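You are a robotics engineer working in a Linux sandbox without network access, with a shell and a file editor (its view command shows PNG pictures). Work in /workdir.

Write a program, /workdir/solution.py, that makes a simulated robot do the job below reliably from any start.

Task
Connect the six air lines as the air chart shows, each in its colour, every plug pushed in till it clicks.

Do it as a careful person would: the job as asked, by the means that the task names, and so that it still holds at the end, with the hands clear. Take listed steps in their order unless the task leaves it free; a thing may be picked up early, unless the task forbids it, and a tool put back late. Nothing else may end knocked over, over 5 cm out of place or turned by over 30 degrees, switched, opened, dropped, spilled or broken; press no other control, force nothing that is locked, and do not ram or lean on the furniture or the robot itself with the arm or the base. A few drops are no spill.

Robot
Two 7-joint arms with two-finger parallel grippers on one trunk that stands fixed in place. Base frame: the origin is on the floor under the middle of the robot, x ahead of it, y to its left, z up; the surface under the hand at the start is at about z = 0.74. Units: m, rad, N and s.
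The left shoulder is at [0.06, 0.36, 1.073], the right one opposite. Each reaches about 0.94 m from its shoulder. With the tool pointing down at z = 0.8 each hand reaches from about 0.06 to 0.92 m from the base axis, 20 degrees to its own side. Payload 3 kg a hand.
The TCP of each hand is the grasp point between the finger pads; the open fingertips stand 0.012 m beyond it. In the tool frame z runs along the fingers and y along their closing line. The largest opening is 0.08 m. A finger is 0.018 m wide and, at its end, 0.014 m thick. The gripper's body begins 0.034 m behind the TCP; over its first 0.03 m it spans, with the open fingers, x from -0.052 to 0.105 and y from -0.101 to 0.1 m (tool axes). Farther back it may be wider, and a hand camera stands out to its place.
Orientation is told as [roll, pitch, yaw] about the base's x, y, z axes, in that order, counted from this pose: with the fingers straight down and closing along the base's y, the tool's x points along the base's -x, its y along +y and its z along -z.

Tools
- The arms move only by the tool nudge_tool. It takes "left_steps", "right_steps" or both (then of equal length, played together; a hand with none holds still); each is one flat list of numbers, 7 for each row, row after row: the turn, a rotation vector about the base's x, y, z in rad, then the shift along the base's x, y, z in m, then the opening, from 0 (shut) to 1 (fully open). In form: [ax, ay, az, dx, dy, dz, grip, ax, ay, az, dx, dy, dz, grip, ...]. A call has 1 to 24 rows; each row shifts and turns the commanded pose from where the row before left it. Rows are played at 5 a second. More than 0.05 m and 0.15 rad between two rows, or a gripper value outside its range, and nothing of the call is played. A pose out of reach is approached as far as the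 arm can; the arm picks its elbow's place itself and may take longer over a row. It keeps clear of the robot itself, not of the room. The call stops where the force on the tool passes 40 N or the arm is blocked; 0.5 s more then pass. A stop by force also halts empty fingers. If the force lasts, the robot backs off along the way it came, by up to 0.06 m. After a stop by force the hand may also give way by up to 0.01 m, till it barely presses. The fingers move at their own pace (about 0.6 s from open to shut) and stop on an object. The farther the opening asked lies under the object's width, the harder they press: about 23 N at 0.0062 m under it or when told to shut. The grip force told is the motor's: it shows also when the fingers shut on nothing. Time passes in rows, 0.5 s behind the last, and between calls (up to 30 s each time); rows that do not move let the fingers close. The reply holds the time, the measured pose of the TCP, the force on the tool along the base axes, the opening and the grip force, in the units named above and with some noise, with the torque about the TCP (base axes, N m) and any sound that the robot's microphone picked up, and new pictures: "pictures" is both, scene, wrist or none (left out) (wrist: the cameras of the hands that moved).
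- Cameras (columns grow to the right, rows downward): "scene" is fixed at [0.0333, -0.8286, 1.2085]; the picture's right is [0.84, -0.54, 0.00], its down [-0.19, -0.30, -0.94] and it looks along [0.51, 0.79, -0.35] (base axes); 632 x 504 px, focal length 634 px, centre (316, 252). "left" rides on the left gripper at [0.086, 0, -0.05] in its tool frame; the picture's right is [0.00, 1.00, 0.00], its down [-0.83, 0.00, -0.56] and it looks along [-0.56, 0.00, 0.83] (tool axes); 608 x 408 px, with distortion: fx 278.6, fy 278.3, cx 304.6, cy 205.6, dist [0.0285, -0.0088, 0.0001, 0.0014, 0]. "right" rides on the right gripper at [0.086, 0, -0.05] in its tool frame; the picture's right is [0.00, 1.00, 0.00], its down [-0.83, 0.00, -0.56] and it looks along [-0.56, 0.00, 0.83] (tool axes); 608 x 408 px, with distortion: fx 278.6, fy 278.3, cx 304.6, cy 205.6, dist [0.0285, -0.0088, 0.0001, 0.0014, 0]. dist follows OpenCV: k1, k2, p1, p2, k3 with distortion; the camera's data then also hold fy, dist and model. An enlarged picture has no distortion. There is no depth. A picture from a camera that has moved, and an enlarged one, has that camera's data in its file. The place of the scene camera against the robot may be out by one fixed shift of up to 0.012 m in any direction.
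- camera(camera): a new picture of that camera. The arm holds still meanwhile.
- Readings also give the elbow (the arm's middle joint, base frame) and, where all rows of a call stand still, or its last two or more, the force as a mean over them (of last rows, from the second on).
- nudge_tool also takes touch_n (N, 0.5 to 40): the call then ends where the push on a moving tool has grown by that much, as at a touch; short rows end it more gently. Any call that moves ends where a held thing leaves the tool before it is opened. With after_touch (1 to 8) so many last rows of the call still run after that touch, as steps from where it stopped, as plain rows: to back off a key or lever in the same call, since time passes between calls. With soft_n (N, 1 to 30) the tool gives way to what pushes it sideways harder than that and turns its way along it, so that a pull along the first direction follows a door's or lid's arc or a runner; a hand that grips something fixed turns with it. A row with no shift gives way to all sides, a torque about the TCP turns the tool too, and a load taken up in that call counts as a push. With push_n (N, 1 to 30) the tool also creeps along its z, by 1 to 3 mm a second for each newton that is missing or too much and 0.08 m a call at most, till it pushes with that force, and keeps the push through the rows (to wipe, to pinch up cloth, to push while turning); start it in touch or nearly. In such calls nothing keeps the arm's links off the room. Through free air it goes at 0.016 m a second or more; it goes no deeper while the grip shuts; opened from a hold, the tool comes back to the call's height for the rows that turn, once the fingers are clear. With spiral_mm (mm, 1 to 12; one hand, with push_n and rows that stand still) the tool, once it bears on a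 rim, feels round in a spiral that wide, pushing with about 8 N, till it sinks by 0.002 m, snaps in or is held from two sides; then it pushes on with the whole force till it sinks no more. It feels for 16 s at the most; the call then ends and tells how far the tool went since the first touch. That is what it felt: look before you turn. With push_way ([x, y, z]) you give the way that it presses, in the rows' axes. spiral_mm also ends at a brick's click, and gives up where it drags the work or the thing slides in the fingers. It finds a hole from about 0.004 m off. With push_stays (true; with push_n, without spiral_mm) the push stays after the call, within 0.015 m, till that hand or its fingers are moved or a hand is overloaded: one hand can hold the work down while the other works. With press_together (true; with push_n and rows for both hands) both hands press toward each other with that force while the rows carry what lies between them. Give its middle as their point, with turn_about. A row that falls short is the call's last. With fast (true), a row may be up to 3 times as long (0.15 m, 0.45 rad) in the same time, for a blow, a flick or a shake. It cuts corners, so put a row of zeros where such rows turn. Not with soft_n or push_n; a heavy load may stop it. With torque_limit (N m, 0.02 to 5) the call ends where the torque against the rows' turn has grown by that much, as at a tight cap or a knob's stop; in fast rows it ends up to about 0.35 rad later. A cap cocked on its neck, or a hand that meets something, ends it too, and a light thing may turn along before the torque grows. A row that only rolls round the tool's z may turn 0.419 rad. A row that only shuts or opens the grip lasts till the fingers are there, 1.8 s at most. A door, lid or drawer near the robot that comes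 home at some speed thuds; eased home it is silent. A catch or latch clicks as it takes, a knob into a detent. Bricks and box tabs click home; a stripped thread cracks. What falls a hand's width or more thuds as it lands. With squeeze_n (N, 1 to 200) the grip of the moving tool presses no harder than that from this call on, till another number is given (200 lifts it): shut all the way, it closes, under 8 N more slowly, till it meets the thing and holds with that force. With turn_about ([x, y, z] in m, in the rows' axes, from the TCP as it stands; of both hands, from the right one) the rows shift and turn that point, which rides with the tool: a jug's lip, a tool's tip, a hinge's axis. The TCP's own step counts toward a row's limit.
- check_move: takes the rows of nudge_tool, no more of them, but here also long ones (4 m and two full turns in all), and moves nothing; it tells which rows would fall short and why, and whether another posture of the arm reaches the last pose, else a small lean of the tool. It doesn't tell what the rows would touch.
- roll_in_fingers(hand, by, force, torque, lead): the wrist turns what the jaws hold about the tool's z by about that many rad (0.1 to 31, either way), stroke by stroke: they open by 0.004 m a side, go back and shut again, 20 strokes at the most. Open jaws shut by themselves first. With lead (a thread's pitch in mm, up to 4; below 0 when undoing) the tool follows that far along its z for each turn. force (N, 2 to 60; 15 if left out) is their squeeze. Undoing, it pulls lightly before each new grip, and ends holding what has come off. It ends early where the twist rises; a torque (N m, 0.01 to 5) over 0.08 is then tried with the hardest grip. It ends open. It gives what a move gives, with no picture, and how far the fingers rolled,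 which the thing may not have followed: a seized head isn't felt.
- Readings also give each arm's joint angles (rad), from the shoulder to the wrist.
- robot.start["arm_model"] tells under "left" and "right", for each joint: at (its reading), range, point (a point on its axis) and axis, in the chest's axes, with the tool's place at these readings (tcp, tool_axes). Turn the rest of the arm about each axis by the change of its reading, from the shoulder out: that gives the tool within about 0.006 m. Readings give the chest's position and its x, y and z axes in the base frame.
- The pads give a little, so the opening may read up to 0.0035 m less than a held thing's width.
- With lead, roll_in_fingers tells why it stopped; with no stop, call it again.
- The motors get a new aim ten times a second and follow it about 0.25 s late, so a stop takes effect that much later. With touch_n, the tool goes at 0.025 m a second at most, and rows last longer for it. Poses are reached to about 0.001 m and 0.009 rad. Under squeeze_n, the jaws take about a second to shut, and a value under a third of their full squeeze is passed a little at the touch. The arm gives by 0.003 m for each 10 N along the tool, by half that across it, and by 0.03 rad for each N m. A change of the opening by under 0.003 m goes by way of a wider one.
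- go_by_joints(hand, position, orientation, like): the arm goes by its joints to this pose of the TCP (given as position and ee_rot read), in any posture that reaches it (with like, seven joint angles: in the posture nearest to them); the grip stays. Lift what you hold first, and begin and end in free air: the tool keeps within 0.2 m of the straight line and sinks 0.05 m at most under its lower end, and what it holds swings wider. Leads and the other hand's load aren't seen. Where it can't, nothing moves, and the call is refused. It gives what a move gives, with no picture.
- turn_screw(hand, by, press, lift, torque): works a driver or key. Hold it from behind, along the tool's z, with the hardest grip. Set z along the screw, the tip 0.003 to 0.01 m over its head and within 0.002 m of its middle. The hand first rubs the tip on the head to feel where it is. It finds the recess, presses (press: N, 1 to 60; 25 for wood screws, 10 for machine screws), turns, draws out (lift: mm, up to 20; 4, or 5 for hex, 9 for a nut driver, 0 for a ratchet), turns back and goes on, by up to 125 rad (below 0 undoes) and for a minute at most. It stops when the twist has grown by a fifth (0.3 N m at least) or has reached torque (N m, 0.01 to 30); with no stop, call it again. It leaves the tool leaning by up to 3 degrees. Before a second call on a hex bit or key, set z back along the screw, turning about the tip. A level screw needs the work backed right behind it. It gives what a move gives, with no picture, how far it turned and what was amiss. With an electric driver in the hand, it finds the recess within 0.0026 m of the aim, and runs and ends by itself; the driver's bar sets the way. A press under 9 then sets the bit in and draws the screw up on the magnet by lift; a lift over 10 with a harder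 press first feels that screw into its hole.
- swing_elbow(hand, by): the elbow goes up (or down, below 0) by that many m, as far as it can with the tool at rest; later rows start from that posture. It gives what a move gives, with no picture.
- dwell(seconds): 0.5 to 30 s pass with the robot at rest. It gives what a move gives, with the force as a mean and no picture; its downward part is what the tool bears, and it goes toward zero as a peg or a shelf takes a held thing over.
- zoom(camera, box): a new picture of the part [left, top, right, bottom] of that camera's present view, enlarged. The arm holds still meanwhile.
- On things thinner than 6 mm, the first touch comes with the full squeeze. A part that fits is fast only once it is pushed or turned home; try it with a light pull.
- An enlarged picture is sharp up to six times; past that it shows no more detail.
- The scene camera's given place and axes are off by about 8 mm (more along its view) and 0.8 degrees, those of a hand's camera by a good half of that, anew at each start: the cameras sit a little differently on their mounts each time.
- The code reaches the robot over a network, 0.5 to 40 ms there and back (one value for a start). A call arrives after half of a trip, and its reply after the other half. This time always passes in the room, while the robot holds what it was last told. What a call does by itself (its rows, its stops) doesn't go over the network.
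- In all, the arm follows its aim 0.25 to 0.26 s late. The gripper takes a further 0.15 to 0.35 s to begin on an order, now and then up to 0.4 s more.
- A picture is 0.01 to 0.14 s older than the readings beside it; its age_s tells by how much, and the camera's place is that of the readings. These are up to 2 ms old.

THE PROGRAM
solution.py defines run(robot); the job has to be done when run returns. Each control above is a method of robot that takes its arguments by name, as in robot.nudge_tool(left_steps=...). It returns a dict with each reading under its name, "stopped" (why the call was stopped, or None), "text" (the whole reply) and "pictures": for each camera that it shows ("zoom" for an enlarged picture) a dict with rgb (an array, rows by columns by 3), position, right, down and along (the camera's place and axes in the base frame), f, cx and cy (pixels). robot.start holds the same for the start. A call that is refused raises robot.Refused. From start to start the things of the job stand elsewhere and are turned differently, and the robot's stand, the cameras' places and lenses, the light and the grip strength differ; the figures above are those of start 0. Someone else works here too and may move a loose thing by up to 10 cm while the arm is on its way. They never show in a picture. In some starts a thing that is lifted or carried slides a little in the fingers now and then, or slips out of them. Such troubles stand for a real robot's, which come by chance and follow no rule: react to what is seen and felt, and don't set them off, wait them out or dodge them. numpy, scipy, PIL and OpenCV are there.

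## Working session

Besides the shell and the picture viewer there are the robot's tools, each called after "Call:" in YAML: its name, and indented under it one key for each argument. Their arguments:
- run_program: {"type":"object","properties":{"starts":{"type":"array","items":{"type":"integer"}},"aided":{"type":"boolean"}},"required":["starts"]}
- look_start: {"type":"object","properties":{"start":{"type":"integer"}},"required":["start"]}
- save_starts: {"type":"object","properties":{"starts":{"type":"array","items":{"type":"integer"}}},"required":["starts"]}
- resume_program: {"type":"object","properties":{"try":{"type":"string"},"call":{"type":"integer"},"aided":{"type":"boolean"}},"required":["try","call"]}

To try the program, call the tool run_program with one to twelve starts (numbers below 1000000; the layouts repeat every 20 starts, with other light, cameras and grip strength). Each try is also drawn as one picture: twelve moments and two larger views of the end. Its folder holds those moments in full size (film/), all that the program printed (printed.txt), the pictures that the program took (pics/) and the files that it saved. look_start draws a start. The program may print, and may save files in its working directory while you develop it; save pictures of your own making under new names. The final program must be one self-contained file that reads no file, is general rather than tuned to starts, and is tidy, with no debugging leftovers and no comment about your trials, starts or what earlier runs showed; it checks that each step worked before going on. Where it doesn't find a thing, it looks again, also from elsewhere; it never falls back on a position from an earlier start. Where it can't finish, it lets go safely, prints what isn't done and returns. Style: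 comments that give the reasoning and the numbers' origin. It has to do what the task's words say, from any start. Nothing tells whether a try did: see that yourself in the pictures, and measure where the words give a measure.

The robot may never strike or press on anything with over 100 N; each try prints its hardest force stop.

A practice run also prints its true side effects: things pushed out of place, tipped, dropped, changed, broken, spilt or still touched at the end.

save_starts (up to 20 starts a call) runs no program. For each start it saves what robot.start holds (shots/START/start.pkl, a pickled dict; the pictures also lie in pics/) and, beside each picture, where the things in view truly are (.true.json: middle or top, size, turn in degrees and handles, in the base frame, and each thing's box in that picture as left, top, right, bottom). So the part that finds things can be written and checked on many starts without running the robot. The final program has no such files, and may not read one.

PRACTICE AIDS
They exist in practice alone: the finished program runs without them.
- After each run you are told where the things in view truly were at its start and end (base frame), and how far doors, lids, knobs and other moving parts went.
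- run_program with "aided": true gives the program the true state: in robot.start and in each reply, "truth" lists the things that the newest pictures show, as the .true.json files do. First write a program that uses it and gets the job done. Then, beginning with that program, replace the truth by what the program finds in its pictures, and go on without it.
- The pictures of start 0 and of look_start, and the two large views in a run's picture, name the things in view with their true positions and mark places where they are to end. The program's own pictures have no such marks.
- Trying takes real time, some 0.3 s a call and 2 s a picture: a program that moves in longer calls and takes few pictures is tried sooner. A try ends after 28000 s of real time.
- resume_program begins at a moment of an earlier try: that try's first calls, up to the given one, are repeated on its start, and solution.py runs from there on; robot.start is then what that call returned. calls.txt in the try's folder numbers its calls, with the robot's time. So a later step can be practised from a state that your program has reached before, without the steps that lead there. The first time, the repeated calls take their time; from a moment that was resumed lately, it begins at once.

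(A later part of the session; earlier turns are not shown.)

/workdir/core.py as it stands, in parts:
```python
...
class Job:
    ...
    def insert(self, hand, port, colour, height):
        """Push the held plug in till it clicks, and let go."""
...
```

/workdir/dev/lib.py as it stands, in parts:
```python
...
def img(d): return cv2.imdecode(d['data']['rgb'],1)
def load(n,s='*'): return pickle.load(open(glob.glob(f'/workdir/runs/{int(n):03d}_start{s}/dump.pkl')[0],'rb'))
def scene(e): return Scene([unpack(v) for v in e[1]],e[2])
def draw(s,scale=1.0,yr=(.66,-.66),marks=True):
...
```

View /workdir/v/w.png

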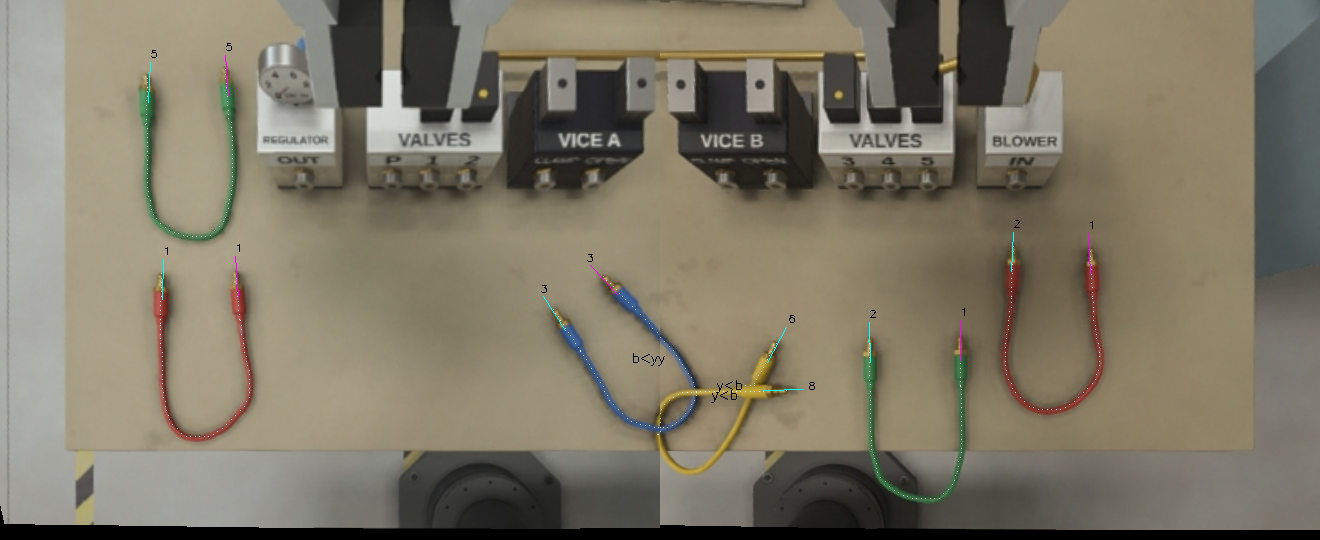

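Call:
run_program:
  starts: [101,121,106,126,147,136,110,104,111,108,109,100]

```text
start 101: the program ran to its end; ended at 782 s after 311 calls; force stops 0; side effects: none; picture: runs/030_start101/film.png
truly, at the start (base frame, m): blue air line middle [0.42, 0.014, 0.748]; blue air plug middle [0.473, 0.094, 0.747], turned -59.0 degrees; blue air plug middle [0.508, 0.042, 0.747], turned -45.0 degrees; red air line middle [0.437, 0.398, 0.744]; red air plug middle [0.503, 0.473, 0.747], turned -68.0 degrees; red air plug middle [0.537, 0.39, 0.747], turned -68.0 degrees; green air line middle [0.458, 0.166, 0.744]; green air plug middle [0.507, 0.25, 0.747], turned -55.0 degrees; green air plug middle [0.56, 0.177, 0.747], turned -55.0 degrees; red air line middle [0.434, -0.097, 0.748]; red air plug middle [0.531, -0.069, 0.747], turned -101.0 degrees; red air plug middle [0.511, -0.158, 0.747], turned -101.0 degrees; green air line middle [0.352, -0.258, 0.743]; green air plug middle [0.44, -0.211, 0.747], turned -89.0 degrees; green air plug middle [0.442, -0.301, 0.747], turned -89.0 degrees; yellow air line middle [0.362, -0.051, 0.745]
truly, at the end (base frame, m): blue air line middle [0.503, 0.31, 0.769]; blue air plug middle [0.592, 0.35, 0.776], turned -90.0 degrees; blue air plug middle [0.592, 0.269, 0.776], turned -90.0 degrees; red air line middle [0.504, 0.183, 0.768]; red air plug middle [0.592, 0.235, 0.776], turned -90.0 degrees; red air plug middle [0.592, 0.129, 0.776], turned -90.0 degrees; green air line middle [0.504, 0.146, 0.77]; green air plug middle [0.592, 0.201, 0.776], turned -90.0 degrees; green air plug middle [0.592, 0.085, 0.776], turned -90.0 degrees; red air line middle [0.508, -0.16, 0.77]; red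 air plug middle [0.592, -0.086, 0.776], turned -89.0 degrees; red air plug middle [0.592, -0.235, 0.776], turned -91.0 degrees; green air line middle [0.502, -0.165, 0.774]; green air plug middle [0.592, -0.129, 0.776], turned -90.0 degrees; green air plug middle [0.592, -0.201, 0.776], turned -90.0 degrees; yellow air line middle [0.503, -0.309, 0.769]
All six lines are connected.

start 121: the program ran to its end; ended at 1192 s after 434 calls; force stops 0; side effects: none; picture: runs/030_start121/film.png
truly, at the start (base frame, m): blue air line middle [0.42, 0.014, 0.748]; blue air plug middle [0.473, 0.094, 0.747], turned -59.0 degrees; blue air plug middle [0.508, 0.043, 0.747], turned -45.0 degrees; red air line middle [0.437, 0.398, 0.744]; red air plug middle [0.503, 0.474, 0.747], turned -68.0 degrees; red air plug middle [0.537, 0.39, 0.747], turned -68.0 degrees; green air line middle [0.458, 0.166, 0.744]; green air plug middle [0.507, 0.251, 0.747], turned -55.0 degrees; green air plug middle [0.56, 0.177, 0.747], turned -55.0 degrees; red air line middle [0.434, -0.097, 0.748]; red air plug middle [0.531, -0.069, 0.747], turned -101.0 degrees; red air plug middle [0.511, -0.158, 0.747], turned -101.0 degrees; green air line middle [0.352, -0.258, 0.743]; green air plug middle [0.441, -0.211, 0.747], turned -89.0 degrees; green air plug middle [0.442, -0.301, 0.747], turned -89.0 degrees; yellow air line middle [0.362, -0.051, 0.745]
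truly, at the end (base frame, m): blue air line middle [0.503, 0.303, 0.769]; blue air plug middle [0.592, 0.35, 0.776], turned -90.0 degrees; blue air plug middle [0.592, 0.269, 0.776], turned -90.0 degrees; red air line middle [0.504, 0.183, 0.767]; red air plug middle [0.592, 0.235, 0.776], turned -90.0 degrees; red air plug middle [0.592, 0.129, 0.776], turned -90.0 degrees; green air line middle [0.504, 0.146, 0.77]; green air plug middle [0.592, 0.201, 0.776], turned -90.0 degrees; green air plug middle [0.592, 0.085, 0.776], turned -90.0 degrees; red air line middle [0.508, -0.16, 0.77]; red air plug middle [0.592, -0.085, 0.776], turned -89.0 degrees; red air plug middle [0.592, -0.235, 0.776], turned -91.0 degrees; green air line middle [0.502, -0.163, 0.775]; green air plug middle [0.592, -0.129, 0.776], turned -91.0 degrees; green air plug middle [0.592, -0.201, 0.776], turned -90.0 degrees; yellow air line middle [0.503, -0.309, 0.768]
Trying again: no loose blue line was found.
Trying again: no loose blue line was found.
All six lines are connected.

start 106: the program ran to its end; ended at 733 s after 291 calls; force stops 0; side effects: none; picture: runs/030_start106/film.png
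truly, at the start (base frame, m): blue air line middle [0.279, 0.044, 0.746]; blue air plug middle [0.371, 0.062, 0.747], turned -105.0 degrees; blue air plug middle [0.365, 0.011, 0.747], turned -84.0 degrees; red air line middle [0.381, 0.289, 0.744]; red air plug middle [0.48, 0.302, 0.747], turned -109.0 degrees; red air plug middle [0.451, 0.217, 0.747], turned -109.0 degrees; green air line middle [0.329, 0.095, 0.744]; green air plug middle [0.421, 0.134, 0.747], turned -94.0 degrees; green air plug middle [0.415, 0.044, 0.747], turned -94.0 degrees; red air line middle [0.319, -0.342, 0.744]; red air plug middle [0.373, -0.257, 0.747], turned -59.0 degrees; red air plug middle [0.419, -0.335, 0.747], turned -59.0 degrees; green air line middle [0.301, -0.49, 0.744]; green air plug middle [0.357, -0.407, 0.747], turned -61.0 degrees; green air plug middle [0.401, -0.486, 0.747], turned -61.0 degrees; yellow air line middle [0.406, -0.069, 0.744]
truly, at the end (base frame, m): blue air line middle [0.403, 0.21, 0.769]; blue air plug middle [0.492, 0.25, 0.776], turned -90.0 degrees; blue air plug middle [0.492, 0.169, 0.776], turned -90.0 degrees; red air line middle [0.404, 0.082, 0.767]; red air plug middle [0.492, 0.135, 0.776], turned -90.0 degrees; red air plug middle [0.492, 0.029, 0.776], turned -90.0 degrees; green air line middle [0.404, 0.043, 0.77]; green air plug middle [0.492, 0.101, 0.776], turned -90.0 degrees; green air plug middle [0.492, -0.015, 0.776], turned -90.0 degrees; red air line middle [0.408, -0.26, 0.767]; red air plug middle [0.492, -0.185, 0.776], turned -90.0 degrees; red air plug middle [0.492, -0.335, 0.776], turned -90.0 degrees; green air line middle [0.402, -0.265, 0.771]; green air plug middle [0.492, -0.229, 0.776], turned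 -90.0 degrees; green air plug middle [0.492, -0.301, 0.776], turned -90.0 degrees; yellow air line middle [0.403, -0.409, 0.769]
All six lines are connected.

start 126: the program ran to its end; ended at 890 s after 339 calls; force stops 0; side effects: none; picture: runs/030_start126/film.png
truly, at the start (base frame, m): blue air line middle [0.279, 0.044, 0.746]; blue air plug middle [0.371, 0.062, 0.747], turned -105.0 degrees; blue air plug middle [0.365, 0.011, 0.747], turned -84.0 degrees; red air line middle [0.381, 0.289, 0.744]; red air plug middle [0.48, 0.302, 0.747], turned -109.0 degrees; red air plug middle [0.451, 0.217, 0.747], turned -109.0 degrees; green air line middle [0.329, 0.095, 0.744]; green air plug middle [0.421, 0.134, 0.747], turned -94.0 degrees; green air plug middle [0.415, 0.044, 0.747], turned -94.0 degrees; red air line middle [0.319, -0.342, 0.744]; red air plug middle [0.373, -0.257, 0.747], turned -59.0 degrees; red air plug middle [0.419, -0.335, 0.747], turned -59.0 degrees; green air line middle [0.301, -0.49, 0.744]; green air plug middle [0.357, -0.407, 0.747], turned -61.0 degrees; green air plug middle [0.401, -0.486, 0.747], turned -61.0 degrees; yellow air line middle [0.406, -0.069, 0.744]
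truly, at the end (base frame, m): blue air line middle [0.403, 0.21, 0.769]; blue air plug middle [0.492, 0.25, 0.776], turned -90.0 degrees; blue air plug middle [0.492, 0.169, 0.776], turned -91.0 degrees; red air line middle [0.404, 0.083, 0.766]; red air plug middle [0.492, 0.135, 0.776], turned -90.0 degrees; red air plug middle [0.492, 0.029, 0.776], turned -91.0 degrees; green air line middle [0.404, 0.043, 0.769]; green air plug middle [0.492, 0.101, 0.776], turned -90.0 degrees; green air plug middle [0.492, -0.015, 0.776], turned -90.0 degrees; red air line middle [0.408, -0.26, 0.767]; red air plug middle [0.492, -0.185, 0.776], turned -89.0 degrees; red air plug middle [0.492, -0.335, 0.776], turned -90.0 degrees; green air line middle [0.402, -0.265, 0.771]; green air plug middle [0.492, -0.229, 0.776], turned -90.0 degrees; green air plug middle [0.492, -0.301, 0.776], turned -90.0 degrees; yellow air line middle [0.403, -0.409, 0.769]
All six lines are connected.

start 147: the program ran to its end; ended at 775 s after 310 calls; force stops 0; side effects: none; picture: runs/030_start147/film.png
truly, at the start (base frame, m): blue air line middle [0.432, 0.138, 0.744]; blue air plug middle [0.526, 0.17, 0.747], turned -98.0 degrees; blue air plug middle [0.514, 0.081, 0.747], turned -98.0 degrees; red air line middle [0.593, 0.538, 0.744]; red air plug middle [0.691, 0.553, 0.747], turned -108.0 degrees; red air plug middle [0.664, 0.467, 0.747], turned -108.0 degrees; green air line middle [0.51, 0.258, 0.744]; green air plug middle [0.596, 0.309, 0.747], turned -86.0 degrees; green air plug middle [0.602, 0.219, 0.747], turned -86.0 degrees; red air line middle [0.464, -0.094, 0.744]; red air plug middle [0.535, -0.025, 0.747], turned -73.0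 degrees; red air plug middle [0.562, -0.111, 0.747], turned -72.0 degrees; green air line middle [0.392, -0.229, 0.741]; green air plug middle [0.491, -0.236, 0.747], turned -121.0 degrees; green air plug middle [0.445, -0.313, 0.747], turned -120.0 degrees; yellow air line middle [0.53, 0.108, 0.748]
truly, at the end (base frame, m): blue air line middle [0.553, 0.36, 0.769]; blue air plug middle [0.642, 0.4, 0.776], turned -90.0 degrees; blue air plug middle [0.642, 0.319, 0.776], turned -90.0 degrees; red air line middle [0.554, 0.233, 0.768]; red air plug middle [0.642, 0.285, 0.776], turned -89.0 degrees; red air plug middle [0.642, 0.179, 0.776], turned -90.0 degrees; green air line middle [0.554, 0.193, 0.771]; green air plug middle [0.642, 0.251, 0.776], turned -90.0 degrees; green air plug middle [0.642, 0.135, 0.776], turned -90.0 degrees; red air line middle [0.558, -0.11, 0.767]; red air plug middle [0.642, -0.035, 0.776], turned -89.0 degrees; red air plug middle [0.642, -0.185, 0.776], turned -90.0 degrees; green air line middle [0.552, -0.115, 0.771]; green air plug middle [0.642, -0.079, 0.776], turned -90.0 degrees; green air plug middle [0.642, -0.151, 0.776], turned -90.0 degrees; yellow air line middle [0.553, -0.26, 0.773]
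All six lines are connected.

start 136: the program ran to its end; ended at 985 s after 347 calls; force stops 1, the hardest at 40 N; side effects: none; picture: runs/030_start136/film.png
truly, at the start (base frame, m): blue air line middle [0.251, 0.19, 0.744]; blue air plug middle [0.349, 0.206, 0.748], turned -108.0 degrees; blue air plug middle [0.322, 0.119, 0.747], turned -109.0 degrees; red air line middle [0.321, 0.312, 0.744]; red air plug middle [0.389, 0.385, 0.747], turned -70.0 degrees; red air plug middle [0.42, 0.3, 0.747], turned -70.0 degrees; green air line middle [0.368, 0.2, 0.744]; green air plug middle [0.467, 0.217, 0.747], turned -107.0 degrees; green air plug middle [0.44, 0.131, 0.747], turned -107.0 degrees; red air line middle [0.284, -0.157, 0.744]; red air plug middle [0.363, -0.095, 0.747], turned -78.0 degrees; red air plug middle [0.381, -0.183, 0.747], turned -78.0 degrees; green air line middle [0.357, -0.339, 0.744]; green air plug middle [0.457, -0.333, 0.747], turned -114.0 degrees; green air plug middle [0.42, -0.416, 0.747], turned -114.0 degrees; yellow air line middle [0.352, -0.053, 0.748]
truly, at the end (base frame, m): blue air line middle [0.403, 0.31, 0.769]; blue air plug middle [0.492, 0.35, 0.776], turned -90.0 degrees; blue air plug middle [0.492, 0.269, 0.776], turned -90.0 degrees; red air line middle [0.404, 0.183, 0.766]; red air plug middle [0.492, 0.235, 0.776], turned -90.0 degrees; red air plug middle [0.492, 0.129, 0.776], turned -90.0 degrees; green air line middle [0.404, 0.143, 0.77]; green air plug middle [0.492, 0.201, 0.776], turned -90.0 degrees; green air plug middle [0.492, 0.085, 0.776], turned -90.0 degrees; red air line middle [0.408, -0.16, 0.767]; red air plug middle [0.492, -0.085, 0.776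], turned -89.0 degrees; red air plug middle [0.492, -0.235, 0.776], turned -91.0 degrees; green air line middle [0.402, -0.165, 0.771]; green air plug middle [0.492, -0.129, 0.776], turned -90.0 degrees; green air plug middle [0.492, -0.201, 0.776], turned -89.0 degrees; yellow air line middle [0.403, -0.314, 0.774]
All six lines are connected.

start 110: the program ran to its end; ended at 835 s after 326 calls; force stops 0; side effects: none; picture: runs/030_start110/film.png
truly, at the start (base frame, m): blue air line middle [0.326, 0.041, 0.745]; blue air plug middle [0.42, 0.073, 0.747], turned -98.0 degrees; blue air plug middle [0.41, -0.007, 0.747], turned -92.0 degrees; red air line middle [0.451, 0.424, 0.744]; red air plug middle [0.55, 0.411, 0.747], turned -124.0 degrees; red air plug middle [0.5, 0.336, 0.747], turned -124.0 degrees; green air line middle [0.422, 0.106, 0.744]; green air plug middle [0.517, 0.142, 0.747], turned -96.0 degrees; green air plug middle [0.504, 0.052, 0.747], turned -96.0 degrees; red air line middle [0.406, -0.186, 0.744]; red air plug middle [0.482, -0.121, 0.747], turned -76.0 degrees; red air plug middle [0.504, -0.208, 0.747], turned -76.0 degrees; green air line middle [0.353, -0.415, 0.744]; green air plug middle [0.448, -0.382, 0.747], turned -98.0 degrees; green air plug middle [0.435, -0.472, 0.747], turned -98.0 degrees; yellow air line middle [0.356, -0.108, 0.746]
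truly, at the end (base frame, m): blue air line middle [0.453, 0.26, 0.769]; blue air plug middle [0.542, 0.3, 0.776], turned -90.0 degrees; blue air plug middle [0.542, 0.219, 0.776], turned -91.0 degrees; red air line middle [0.454, 0.133, 0.768]; red air plug middle [0.542, 0.185, 0.776], turned -90.0 degrees; red air plug middle [0.542, 0.079, 0.776], turned -90.0 degrees; green air line middle [0.454, 0.093, 0.77]; green air plug middle [0.542, 0.151, 0.776], turned -90.0 degrees; green air plug middle [0.542, 0.035, 0.776], turned -90.0 degrees; red air line middle [0.458, -0.211, 0.767]; red air plug middle [0.542, -0.135, 0.776], turned -89.0 degrees; red air plug middle [0.542, -0.285, 0.776], turned -90.0 degrees; green air line middle [0.452, -0.215, 0.771]; green air plug middle [0.542, -0.179, 0.776], turned -90.0 degrees; green air plug middle [0.542, -0.251, 0.776], turned -90.0 degrees; yellow air line middle [0.453, -0.359, 0.769]
All six lines are connected.

start 104: the program ran to its end; ended at 834 s after 320 calls; force stops 0; side effects: none; picture: runs/030_start104/film.png
truly, at the start (base frame, m): blue air line middle [0.392, 0.096, 0.743]; blue air plug middle [0.479, 0.147, 0.747], turned -86.0 degrees; blue air plug middle [0.484, 0.057, 0.747], turned -86.0 degrees; red air line middle [0.538, 0.354, 0.744]; red air plug middle [0.636, 0.373, 0.747], turned -106.0 degrees; red air plug middle [0.612, 0.287, 0.747], turned -106.0 degrees; green air line middle [0.522, 0.129, 0.75]; green air plug middle [0.618, 0.154, 0.747], turned -102.0 degrees; green air plug middle [0.599, 0.066, 0.747], turned -102.0 degrees; red air line middle [0.505, -0.162, 0.751]; red air plug middle [0.576, -0.222, 0.748], turned -158.0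 degrees; red air plug middle [0.516, -0.259, 0.747], turned -148.0 degrees; green air line middle [0.417, -0.371, 0.744]; green air plug middle [0.513, -0.341, 0.747], turned -100.0 degrees; green air plug middle [0.498, -0.43, 0.747], turned -100.0 degrees; yellow air line middle [0.492, -0.13, 0.744]
truly, at the end (base frame, m): blue air line middle [0.553, 0.26, 0.768]; blue air plug middle [0.642, 0.3, 0.776], turned -90.0 degrees; blue air plug middle [0.642, 0.219, 0.776], turned -90.0 degrees; red air line middle [0.554, 0.133, 0.768]; red air plug middle [0.642, 0.185, 0.776], turned -90.0 degrees; red air plug middle [0.642, 0.079, 0.776], turned -90.0 degrees; green air line middle [0.555, 0.093, 0.775]; green air plug middle [0.642, 0.151, 0.776], turned -90.0 degrees; green air plug middle [0.642, 0.035, 0.776], turned -90.0 degrees; red air line middle [0.558, -0.211, 0.766]; red air plug middle [0.642, -0.136, 0.776], turned -89.0 degrees; red air plug middle [0.642, -0.285, 0.776], turned -91.0 degrees; green air line middle [0.552, -0.215, 0.771]; green air plug middle [0.642, -0.179, 0.776], turned -90.0 degrees; green air plug middle [0.642, -0.251, 0.776], turned -90.0 degrees; yellow air line middle [0.553, -0.36, 0.769]
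Trying again: the hand has no room at the red line.
All six lines are connected.

start 111: the program ran to its end; ended at 729 s after 293 calls; force stops 0; side effects: none; picture: runs/030_start111/film.png
truly, at the start (base frame, m): blue air line middle [0.353, 0.103, 0.744]; blue air plug middle [0.453, 0.097, 0.747], turned -121.0 degrees; blue air plug middle [0.407, 0.019, 0.747], turned -120.0 degrees; red air line middle [0.401, 0.245, 0.744]; red air plug middle [0.48, 0.305, 0.747], turned -79.0 degrees; red air plug middle [0.498, 0.217, 0.747], turned -80.0 degrees; green air line middle [0.426, 0.218, 0.746]; green air plug middle [0.51, 0.27, 0.747], turned -86.0 degrees; green air plug middle [0.521, 0.181, 0.747], turned -86.0 degrees; red air line middle [0.408, -0.199, 0.744]; red air plug middle [0.501, -0.161, 0.747], turned -94.0 degrees; red air plug middle [0.494, -0.25, 0.747], turned -94.0 degrees; green air line middle [0.338, -0.401, 0.744]; green air plug middle [0.414, -0.335, 0.747], turned -76.0 degrees; green air plug middle [0.436, -0.422, 0.747], turned -76.0 degrees; yellow air line middle [0.421, -0.035, 0.75]
truly, at the end (base frame, m): blue air line middle [0.453, 0.31, 0.768]; blue air plug middle [0.542, 0.35, 0.776], turned -90.0 degrees; blue air plug middle [0.542, 0.269, 0.776], turned -90.0 degrees; red air line middle [0.454, 0.183, 0.765]; red air plug middle [0.542, 0.235, 0.776], turned -90.0 degrees; red air plug middle [0.542, 0.129, 0.776], turned -90.0 degrees; green air line middle [0.454, 0.143, 0.768]; green air plug middle [0.542, 0.201, 0.776], turned -90.0 degrees; green air plug middle [0.542, 0.085, 0.776], turned -90.0 degrees; red air line middle [0.458, -0.16, 0.767]; red air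 plug middle [0.542, -0.085, 0.776], turned -89.0 degrees; red air plug middle [0.542, -0.235, 0.776], turned -91.0 degrees; green air line middle [0.452, -0.165, 0.771]; green air plug middle [0.542, -0.129, 0.776], turned -90.0 degrees; green air plug middle [0.542, -0.201, 0.776], turned -90.0 degrees; yellow air line middle [0.453, -0.316, 0.777]
All six lines are connected.

start 108: the program ran to its end; ended at 741 s after 293 calls; force stops 0; side effects: none; picture: runs/030_start108/film.png
truly, at the start (base frame, m): blue air line middle [0.434, 0.019, 0.744]; blue air plug middle [0.488, 0.103, 0.747], turned -59.0 degrees; blue air plug middle [0.534, 0.026, 0.747], turned -59.0 degrees; red air line middle [0.511, 0.453, 0.744]; red air plug middle [0.611, 0.451, 0.747], turned -118.0 degrees; red air plug middle [0.569, 0.371, 0.747], turned -118.0 degrees; green air line middle [0.442, 0.254, 0.744]; green air plug middle [0.5, 0.336, 0.747], turned -62.0 degrees; green air plug middle [0.542, 0.256, 0.747], turned -62.0 degrees; red air line middle [0.45, -0.242, 0.744]; red air plug middle [0.508, -0.161, 0.747], turned -62.0 degrees; red air plug middle [0.55, -0.241, 0.747], turned -62.0 degrees; green air line middle [0.49, -0.334, 0.744]; green air plug middle [0.59, -0.328, 0.747], turned -114.0 degrees; green air plug middle [0.554, -0.41, 0.747], turned -114.0 degrees; yellow air line middle [0.521, 0.057, 0.749]
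truly, at the end (base frame, m): blue air line middle [0.553, 0.31, 0.768]; blue air plug middle [0.642, 0.35, 0.776], turned -90.0 degrees; blue air plug middle [0.642, 0.269, 0.776], turned -90.0 degrees; red air line middle [0.554, 0.183, 0.768]; red air plug middle [0.642, 0.235, 0.776], turned -90.0 degrees; red air plug middle [0.642, 0.129, 0.776], turned -90.0 degrees; green air line middle [0.554, 0.143, 0.77]; green air plug middle [0.642, 0.201, 0.776], turned -90.0 degrees; green air plug middle [0.642, 0.085, 0.776], turned -90.0 degrees; red air line middle [0.558, -0.16, 0.767]; red air plug middle [0.642, -0.085, 0.776], turned -89.0 degrees; red air plug middle [0.642, -0.235, 0.776], turned -91.0 degrees; green air line middle [0.552, -0.165, 0.771]; green air plug middle [0.642, -0.129, 0.776], turned -90.0 degrees; green air plug middle [0.642, -0.201, 0.776], turned -90.0 degrees; yellow air line middle [0.553, -0.316, 0.774]
All six lines are connected.

start 109: the program ran to its end; ended at 680 s after 274 calls; force stops 0; side effects: none; picture: runs/030_start109/film.png
truly, at the start (base frame, m): blue air line middle [0.489, -0.066, 0.744]; blue air plug middle [0.565, -0.002, 0.747], turned -77.0 degrees; blue air plug middle [0.586, -0.09, 0.747], turned -77.0 degrees; red air line middle [0.634, 0.403, 0.744]; red air plug middle [0.733, 0.414, 0.747], turned -110.0 degrees; red air plug middle [0.703, 0.329, 0.747], turned -110.0 degrees; green air line middle [0.461, 0.198, 0.744]; green air plug middle [0.553, 0.236, 0.747], turned -94.0 degrees; green air plug middle [0.546, 0.146, 0.747], turned -94.0 degrees; red air line middle [0.463, -0.333, 0.744]; red air plug middle [0.527, -0.257, 0.747], turned -67.0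 degrees; red air plug middle [0.563, -0.339, 0.747], turned -66.0 degrees; green air line middle [0.495, -0.435, 0.744]; green air plug middle [0.586, -0.393, 0.747], turned -92.0 degrees; green air plug middle [0.582, -0.483, 0.747], turned -92.0 degrees; yellow air line middle [0.556, -0.168, 0.744]
truly, at the end (base frame, m): blue air line middle [0.603, 0.209, 0.769]; blue air plug middle [0.692, 0.25, 0.776], turned -90.0 degrees; blue air plug middle [0.692, 0.169, 0.776], turned -89.0 degrees; red air line middle [0.604, 0.082, 0.767]; red air plug middle [0.692, 0.135, 0.776], turned -90.0 degrees; red air plug middle [0.692, 0.029, 0.776], turned -90.0 degrees; green air line middle [0.604, 0.043, 0.769]; green air plug middle [0.692, 0.101, 0.776], turned -90.0 degrees; green air plug middle [0.692, -0.015, 0.776], turned -90.0 degrees; red air line middle [0.608, -0.26, 0.767]; red air plug middle [0.692, -0.185, 0.776], turned -89.0 degrees; red air plug middle [0.692, -0.335, 0.776], turned -90.0 degrees; green air line middle [0.602, -0.265, 0.771]; green air plug middle [0.692, -0.229, 0.776], turned -90.0 degrees; green air plug middle [0.692, -0.301, 0.776], turned -90.0 degrees; yellow air line middle [0.603, -0.41, 0.768]
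All six lines are connected.

start 100: the program ran to its end; ended at 740 s after 293 calls; force stops 0; side effects: none; picture: runs/030_start100/film.png
truly, at the start (base frame, m): blue air line middle [0.315, 0.012, 0.744]; blue air plug middle [0.413, 0.034, 0.747], turned -104.0 degrees; blue air plug middle [0.391, -0.054, 0.747], turned -104.0 degrees; red air line middle [0.518, 0.391, 0.744]; red air plug middle [0.617, 0.407, 0.747], turned -108.0 degrees; red air plug middle [0.59, 0.321, 0.747], turned -107.0 degrees; green air line middle [0.415, 0.139, 0.744]; green air plug middle [0.499, 0.194, 0.747], turned -84.0 degrees; green air plug middle [0.508, 0.104, 0.747], turned -84.0 degrees; red air line middle [0.342, -0.308, 0.746]; red air plug middle [0.434, -0.272, 0.747], turned -94.0 degrees; red air plug middle [0.427, -0.353, 0.747], turned -90.0 degrees; green air line middle [0.408, -0.326, 0.744]; green air plug middle [0.509, -0.327, 0.747], turned -118.0 degrees; green air plug middle [0.466, -0.407, 0.747], turned -117.0 degrees; yellow air line middle [0.345, -0.184, 0.744]
truly, at the end (base frame, m): blue air line middle [0.453, 0.21, 0.771]; blue air plug middle [0.542, 0.25, 0.776], turned -90.0 degrees; blue air plug middle [0.542, 0.169, 0.776], turned -90.0 degrees; red air line middle [0.454, 0.082, 0.766]; red air plug middle [0.542, 0.135, 0.776], turned -90.0 degrees; red air plug middle [0.542, 0.029, 0.776], turned -90.0 degrees; green air line middle [0.454, 0.043, 0.769]; green air plug middle [0.542, 0.101, 0.776], turned -90.0 degrees; green air plug middle [0.542, -0.015, 0.776], turned -90.0 degrees; red air line middle [0.458, -0.26, 0.767]; red air plug middle [0.542, -0.185, 0.776], turned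 -89.0 degrees; red air plug middle [0.542, -0.335, 0.776], turned -91.0 degrees; green air line middle [0.452, -0.264, 0.771]; green air plug middle [0.542, -0.229, 0.776], turned -90.0 degrees; green air plug middle [0.542, -0.301, 0.776], turned -90.0 degrees; yellow air line middle [0.453, -0.409, 0.768]
All six lines are connected.
```

```bash
cd /workdir; grep -E "LOOK|MISHAP|  lay|located|hose|took|draw_back" runs/030_start121/log.txt | head -60 | cut -c1-250
```

```text
LOOK call 11 t 44.1 dump 3 shown 12 in 0 r(-99,473,22)(-65,390,22) | r(-72,-69,-10)(-91,-158,-11)<y | g(-162,-211,1)(-160,-301,0) | g(-95,250,34)(-43,177,34) | b(-129,94,33)(-94,43,45)<y | y(-154,-77,-50)(-181,-128,-30)<r<b
  located ('r', [-101.0, 473.3, 5.5], 22, 1, 0.002) dump 4 []
  took call 18 left [-109.2  470.1   13.1   -7.    -4.   392.1] w 0.0118  dump 4
  lay [-0.11  0.5   0.  ]
LOOK call 28 t 91.6 dump 5 shown 12 in 0 r(-100,497,0)(-88,424,7) | r(-71,-68,-8)(-91,-158,-11)<y | g(-95,250,34)(-43,177,34) | g(-162,-211,-1)(-160,-301,0) | b(-129,94,33)(-95,43,43)<y | y(-154,-78,-50)(-181,-128,-29)<r<b
  located ('g', [-95.6, 250.2, 5.4], 35, 1, 0.003) dump 6 []
  took call 34 left [-102.5  245.1   14.6   -1.     0.   603.1] w 0.0119  dump 6
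  lay [0.09 0.51 0.  ]
LOOK call 44 t 137.8 dump 7 shown 12 in 0 r(-100,498,0)(-88,424,6) | r(-71,-69,-9)(-91,-158,-12)<y | g(-162,-211,0)(-160,-300,0) | g(99,506,-1)(100,419,0) | b(-129,94,33)(-94,43,44)<y | y(-156,-76,-51)(-182,-127,-30)<r<b
  located ('r', [-73.1, -68.7, 6.6], -11, 3, 0.001) dump 8 []
  took call 50 right [ -81.3  -66.1   12.6   -2.   -51.  -185.7] w 0.0122  dump 8
  lay [-0.08 -0.35  0.  ]
LOOK call 61 t 189.6 dump 9 shown 12 in 0 r(-70,-350,-1)(-70,-428,4) | r(-99,498,0)(-88,425,7) | g(-162,-211,0)(-160,-300,0) | g(99,507,-1)(100,419,0) | b(-131,93,32)(-94,42,45)<y | y(-150,-74,-46)(-168,-104,-13)<b
  located ('y', [-150.1, -74.9, 7.1], -43, -3, 0.005) dump 10 []
  took call 67 right [-155.7  -69.7   14.7   -2.    58.  -753.7] w 0.0121  dump 10
  lay [-0.01   -0.46    1.5708]
LOOK call 81 t 260.4 dump 11 shown 11 in 0 r(-100,498,0)(-88,424,5) | r(-70,-350,-2)(-70,-428,4)<b | g(98,507,-1)(100,419,0) | g(-137,-307,-45)(-164,-333,-17)<b | b(-150,-264,94)(-69,-262,100) | y(-11,-452,89)(61,-442,98)
  hose blue [-0.1405 -0.372   0.003 ] 2.0219 0.096 [-0.1387 -0.3711  0.02    2.1719] dump 12
  took call 87 right [-140.3 -371.6   26.5   -2.    -3.  2176.3] w 0.0053  dump 12
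  lay [-0.156 -0.12   0.   ]
LOOK call 100 t 327.6 dump 13 shown 10 in 0 r(-78,-357,-5)(-70,-428,4) | r(-99,498,0)(-88,424,6) | g(-150,-314,-53)(-164,-333,-18) | g(98,506,-1)(100,419,-1) | y(-11,-452,89)(61,-441,98)
MISHAP call 100 no loose blue line was found 
LOOK call 108 t 356.5 dump 14 shown 10 in 0 r(-100,498,0)(-87,425,7) | r(-78,-357,-4)(-70,-428,4) | g(-150,-314,-53)(-165,-333,-18) | g(98,506,-1)(100,419,-1) | y(-12,-452,88)(61,-442,98)
MISHAP call 108 no loose blue line was found 
LOOK call 115 t 375.2 dump 15 shown 12 in 0 r(-78,-357,-5)(-70,-428,5) | r(-99,498,0)(-87,425,7) | g(-150,-314,-53)(-165,-333,-18) | g(98,507,0)(100,419,-1) | b(-51,-279,-37)(-82,-281,-14) | y(-12,-452,89)(61,-441,98)
  hose blue [-0.1225 -0.2725  0.003 ] -0.211 0.031 [-0.1225 -0.2725  0.006  -0.211 ] dump 16
  took call 121 right [-122.4 -272.    13.7   -3.    -5.  -213.7] w 0.0047  dump 16
  lay [-0.091 -0.21   0.   ]
LOOK call 132 t 424.1 dump 17 shown 12 in 0 r(-78,-357,-5)(-70,-428,4) | r(-99,498,0)(-87,424,7) | g(-150,-314,-53)(-164,-333,-17) | g(98,506,-1)(100,419,-1) | b(-48,-210,0)(-27,-232,-43) | y(-11,-452,89)(61,-442,98)
  located ('b', [-52.6, -211.6, 16.3], -2, 9, 0.047) dump 18 []
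  took call 138 right [ -62.4 -211.5   22.7    3.  -155.   -37.7] w 0.0121  dump 18
  lay [-0.06 -0.02  0.  ]
LOOK call 149 t 476.3 dump 19 shown 12 in 0 r(-78,-357,-5)(-70,-428,4) | r(-100,498,0)(-87,424,8) | g(-150,-314,-52)(-164,-333,-17) | g(99,506,0)(100,419,-1) | b(-23,13,-13)(-50,-18,1) | y(-11,-452,88)(61,-441,98)
  located ('b', [-50.0, -19.3, 5.3], 1, -1, 0.006) dump 20 []
  took call 155 left [-61.  -19.7  14.2  -1.    9.   18.1] w 0.0119  dump 20
  lay [-0.06  0.01  0.  ]
LOOK call 166 t 526.8 dump 21 shown 12 in 0 r(-78,-357,-5)(-70,-428,4) | r(-99,498,0)(-88,424,5) | g(-150,-314,-53)(-165,-333,-18) | g(98,506,-1)(100,419,-1) | b(-24,46,-12)(-50,11,2) | y(-11,-452,89)(61,-441,98)
  located ('b', [-49.7, 11.0, 5.7], 2, 0, 0.01) dump 22 []
  took call 172 left [-57.6  10.   10.9   0.   -2.   34.1] w 0.0119  dump 22
  lay [-0.09  0.01  0.  ]
LOOK call 183 t 576.9 dump 23 shown 12 in 0 r(-78,-357,-5)(-70,-428,4) | r(-99,497,0)(-88,424,7) | g(-150,-314,-52)(-165,-333,-17) | g(98,506,0)(100,419,-1) | b(-54,44,-13)(-82,11,2) | y(-11,-452,88)(61,-441,98)
  located ('b', [-54.7, 44.1, 6.5], -13, -1, 0.007) dump 24 []
  took call 189 left [ -61.9   45.9   13.7   -3.    -7.  -236.9] w 0.0122  dump 24
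LOOK call 203 t 627.5 dump 25 shown 12 in 1 r(-78,-357,-5)(-70,-428,5) | r(-99,498,0)(-88,424,7) | g(-150,-314,-53)(-165,-333,-17) | g(99,506,0)(100,419,0) | b*(-39,292,1) | y(-11,-452,88)(61,-441,98)
  located ('b', [-39.3, 292.2, 5.1], 2, 0, 0.005) dump 26 []
  took call 209 left [-50.2 292.3  12.1  -4.    0.   32.1] w 0.0119  dump 26
LOOK call 220 t 669.9 dump 27 shown 12 in 2 r(-78,-357,-4)(-71,-428,5) | r(-100,497,0)(-88,424,7) | g(-150,-314,-52)(-165,-333,-18) | g(98,506,-1)(100,419,-1) | y(-11,-452,89)(61,-441,98)
  located ('r', [-101.2, 498.6, 6.1], 0, 0, 0.004) dump 28 []
  took call 226 left [-111.   498.4   14.1   -2.    -2.     6.1] w 0.0119  dump 28
LOOK call 239 t 713.2 dump 29 shown 12 in 3 r*(-103,91,-50) | r(-78,-357,-5)(-70,-428,5) | g(-150,-314,-53)(-165,-333,-18) | g(98,506,-1)(100,419,0) | y(-11,-452,88)(61,-441,97)
  located ('r', [-103.3, 90.8, 5.8], -50, 1, 0.002) dump 30 []
  took call 245 left [-108.9   97.1   12.7    2.     2.  -869.9] w 0.0119  dump 30
LOOK call 256 t 754.4 dump 31 shown 12 in 4 r(-78,-357,-5)(-70,-428,4) | g(-150,-314,-53)(-165,-333,-18) | g(99,506,-1)(100,419,0) | y(-11,-452,89)(61,-441,98)
  located ('g', [98.4, 507.5, 6.0], -1, 1, 0.009) dump 32 []
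  took call 262 left [ 90.7 508.4  13.6   2.    3.  -10.9] w 0.0119  dump 32
LOOK call 276 t 800.5 dump 33 shown 12 in 5 r(-78,-357,-4)(-70,-428,5) | g*(-97,59,-46) | g(-150,-314,-53)(-165,-333,-18) | y(-11,-452,89)(61,-441,98)
  located ('g', [-97.5, 59.2, 5.9], -48, 1, 0.003) dump 34 []
  took call 282 left [-103.4   65.9   14.1   -3.    -2.  -830.9] w 0.0118  dump 34
LOOK call 293 t 839.6 dump 35 shown 12 in 6 r(-78,-357,-4)(-70,-428,5) | g(-150,-314,-52)(-165,-333,-18) | y(-11,-452,89)(61,-441,98)
  hose green [-0.1774 -0.279   0.003 ] -0.9269 0.031 [-0.1774 -0.279   0.005  -0.9269] dump 36
```

```bash
cd /workdir; grep -n -i -B6 -A4 "force on\|40 N\|passed\|back" runs/030_start136/log.txt | grep -v "^--" | cut -c1-330 | head -50; grep -n -B4 -A6 MISHAP runs/030_start104/log.txt | cut -c1-250
```

```text
51-LOOK call 207 t 638.8 dump 23 shown 11 in 6 r(-121,-184,11)<y | g(-46,-333,-23)(-82,-415,-23) | y(-55,-19,-10)(-70,-108,-9)
52-  located ('y', [-55.5, -18.4, 5.0], -10, 1, 0.004) dump 24 []
53-  took call 213 right [ -64.2  -17.    13.2    2.    -7.  -164.5] w 0.012  dump 24
54-  lay [-0.06 -0.47  0.  ]
55-LOOK call 224 t 689.9 dump 25 shown 12 in 6 r(-140,-96,10)(-121,-184,11) | g(-46,-333,-24)(-82,-415,-23) | y(-53,-471,-3)(-61,-554,-1)
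56-  located ('r', [-141.6, -95.5, 6.2], 12, 1, 0.002) dump 26 []
57:   call 229 ['stopped in row 9 (right hand): the force on the tool passed its limit at 40 N (the readings are from after the stop); '] {'touch_n': 4} F [1.0, 0.0, 0.0] w 0.0241 [-148.5  -95.    11.9    4.     1.   210.5]
58-  took call 231 right [-148.   -93.9   13.7    4.     1.   211.5] w 0.0122  dump 26
59-  insert call 235 right [-61.7 -84.5  49.3   2.    0.    5.5] w 0.0122  dump 26
60-   call 240 ['heard: snap', 'stopped in row 21 (right hand): touch; '] {'touch_n': 17} F [-0.9, -1.0, 0.3] w 0.0122 [-17.8 -84.9  42.6   0.    9.    0.5]
61-LOOK call 244 t 732.9 dump 27 shown 12 in 7 r*(-102,-229,-49) | g(-46,-333,-23)(-82,-415,-24) | y(-53,-471,-3)(-61,-553,0)
66-LOOK call 261 t 773.1 dump 29 shown 12 in 8 g(-46,-333,-23)(-82,-415,-24) | y(-53,-471,-3)(-62,-553,-1)
67-  located ('g', [-46.2, -332.9, 5.7], -24, 1, 0.002) dump 30 []
68-  took call 267 right [ -55.  -328.2   13.9    7.    -3.  -414.5] w 0.0119  dump 30
69-  insert call 271 right [ -60.4 -130.5   50.    -2.    -2.     2.5] w 0.0119  dump 30
70-   call 276 ['heard: snap', 'stopped in row 18 (right hand): touch; '] {'touch_n': 17} F [-1.0, -0.6, 0.1] w 0.0119 [ -21.4 -128.5   43.4   -9.    10.    -2.5]
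71-LOOK call 280 t 815.7 dump 31 shown 12 in 9 g*(-54,-251,-27) | y(-54,-471,-2)(-62,-553,0)
72:  draw_back
73-  hose green [-0.1405 -0.205   0.003 ] -0.6891 0.086 [-0.1405 -0.205   0.003  -0.6891] dump 32
74-  took call 286 right [-139.4 -206.1   13.8   -4.     0.  -691.5] w 0.0053  dump 32
75-LOOK call 294 t 855.8 dump 33 shown 12 in 9 g*(-105,-282,-55) | y(-54,-471,-3)(-61,-553,-1)
76-  located ('g', [-105.7, -282.1, 6.0], -56, 1, 0.002) dump 34 []
45-  took call 159 right [-148.4 -289.4   13.     4.    -2.  -165.9] w 0.0124  dump 20
46-  lay [-0.11 -0.31  0.  ]
47-LOOK call 169 t 448.6 dump 21 shown 12 in 6 r(-75,-172,-70)(-136,-209,-58) | g(-101,-311,-3)(-106,-386,4) | y(-83,-11,15)(-63,-115,8)<r
48-  located ('r', [-76.6, -171.8, 6.9], -68, -5, 0.002) dump 22 []
49:MISHAP call 172 the hand has no room at the red line 
50-       time_s: 460.7 | left_position: [0.5316, 0.4202, 1.0708] | left_ee_rot: [0.0, 0.0, -0.007] | left_contact_force: [-0.1, -0.8, 0.6] | left_mean force: [-0.19, 0.16, -0.01] | left_ft_torque: [0.0, 0.04, -0.01] | left_width: 0.004 | left_grippe
51-LOOK call 179 t 477.0 dump 23 shown 12 in 6 r(-75,-172,-69)(-136,-209,-58) | g(-101,-311,-3)(-106,-386,5) | y(-84,-10,15)(-64,-115,8)<r
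52-  located ('r', [-137.1, -209.4, 5.8], -58, -1, 0.001) dump 24 []
53-  took call 185 right [ -141.4  -202.7    13.9    -2.     -7.  -1006.9] w 0.0122  dump 24
54-  lay [-0.11 -0.53  0.  ]
55-   call 190 ['stopped in row 9 (right hand): touch; '] {'touch_n': 4} F [0.8, 0.2, 0.2] w 0.0121 [-108.7 -531.8   14.     2.     1.    -0.9]
```

```bash
cd /workdir; python - <<'P'
import sys; sys.path.insert(0,'dev')
from t_step import *
d=load('030','121')
ims=[]
for i in (9,11,13,15,17,19):
    s=scene(d[i]); im=draw(s,1.0,(.15,-.51))[130:520]; cv2.putText(im,str(i),(5,20),0,.6,(0,0,255),2); ims.append(im)
cv2.imwrite('v/w.png',np.vstack([np.hstack(ims[k:k+2]) for k in (0,2,4)]))
P
```

```text
(no output)
```

View /workdir/v/w.png

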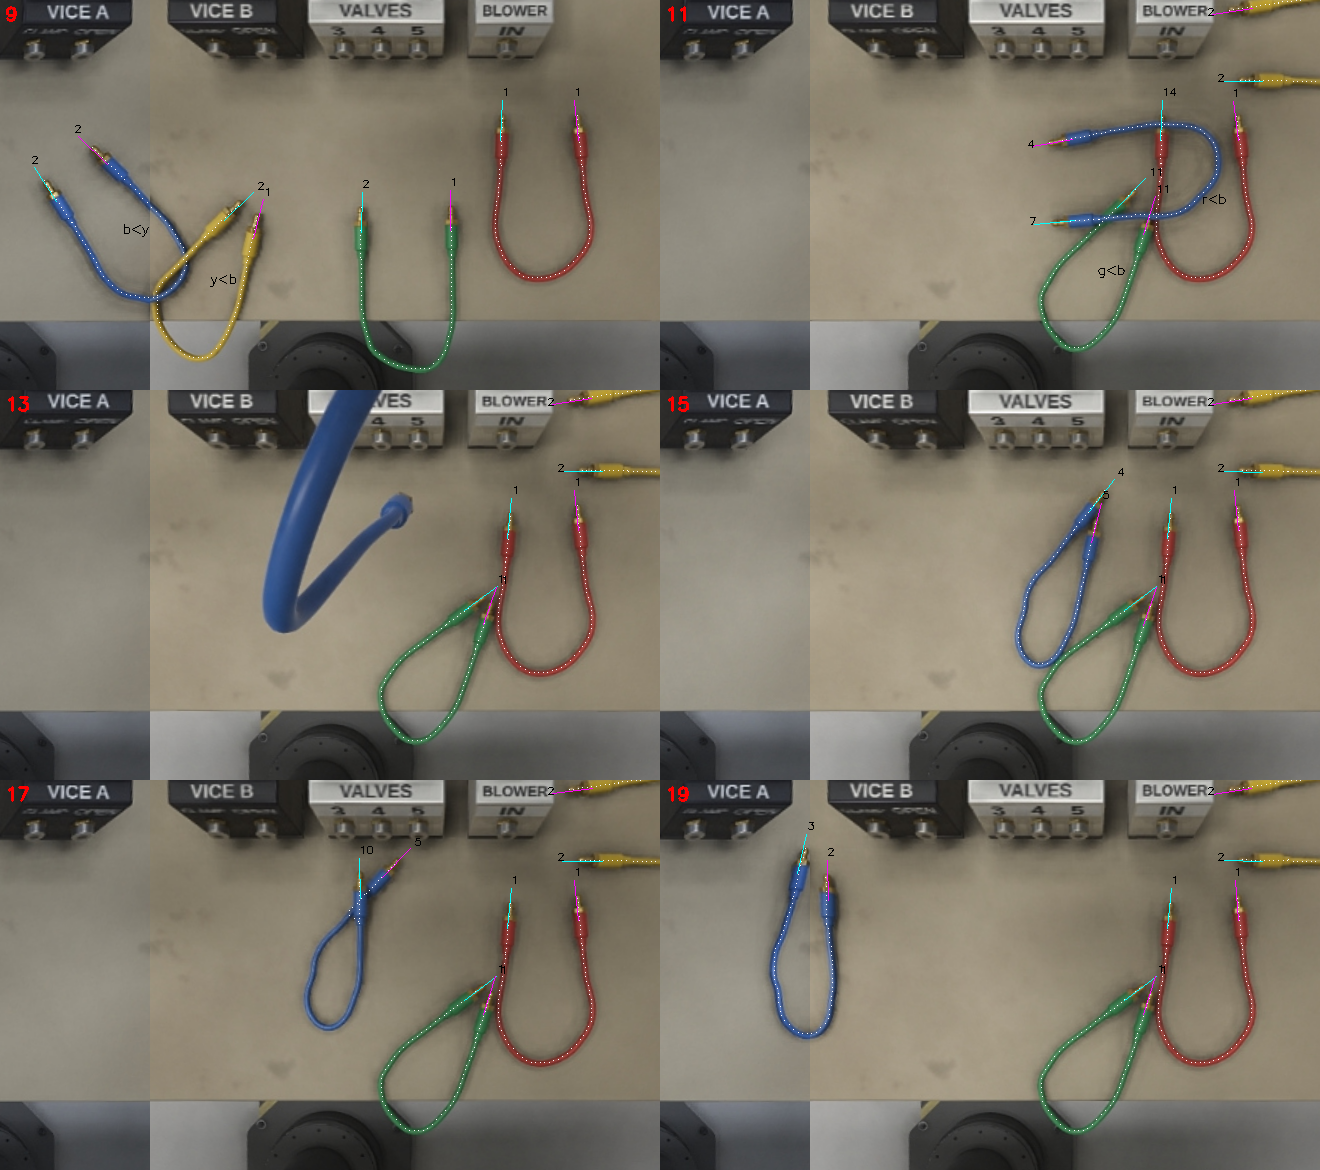

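```bash
cd /workdir; python - <<'P'
import sys; sys.path.insert(0,'dev')
from t_step import *
d=load('030','121')
ims=[img(d[12][1][1]),img(d[13][1][1]),img(d[14][1][1]),img(d[15][1][1])]
cv2.imwrite('v/w.png',np.vstack([np.hstack(ims[k:k+2]) for k in (0,2)]))
P
grep -n "heard" runs/030_start121/log.txt | grep -v snap | cut -c1-200; sed -n '/^ *8[7-9]\b/p;/^ *9[0-9]\b/p' runs/030_start121/calls.txt | cut -c1-200
```

```text
33:   call 111 ['heard: thud, thud'] {} F [1.1, 0.1, 0.0] w 0.0478 [ -91.  -279.4  320.    -2.   382.     0.3]
87 276.9 s nudge_tool
88 280.6 s nudge_tool
89 285.9 s nudge_tool
90 287.8 s nudge_tool
91 290.6 s nudge_tool
92 291.7 s nudge_tool
93 293.8 s nudge_tool
94 294.9 s nudge_tool
95 304.8 s nudge_tool
96 305.7 s nudge_tool
97 306.4 s nudge_tool
98 308.9 s nudge_tool
99 317.8 s nudge_tool
```

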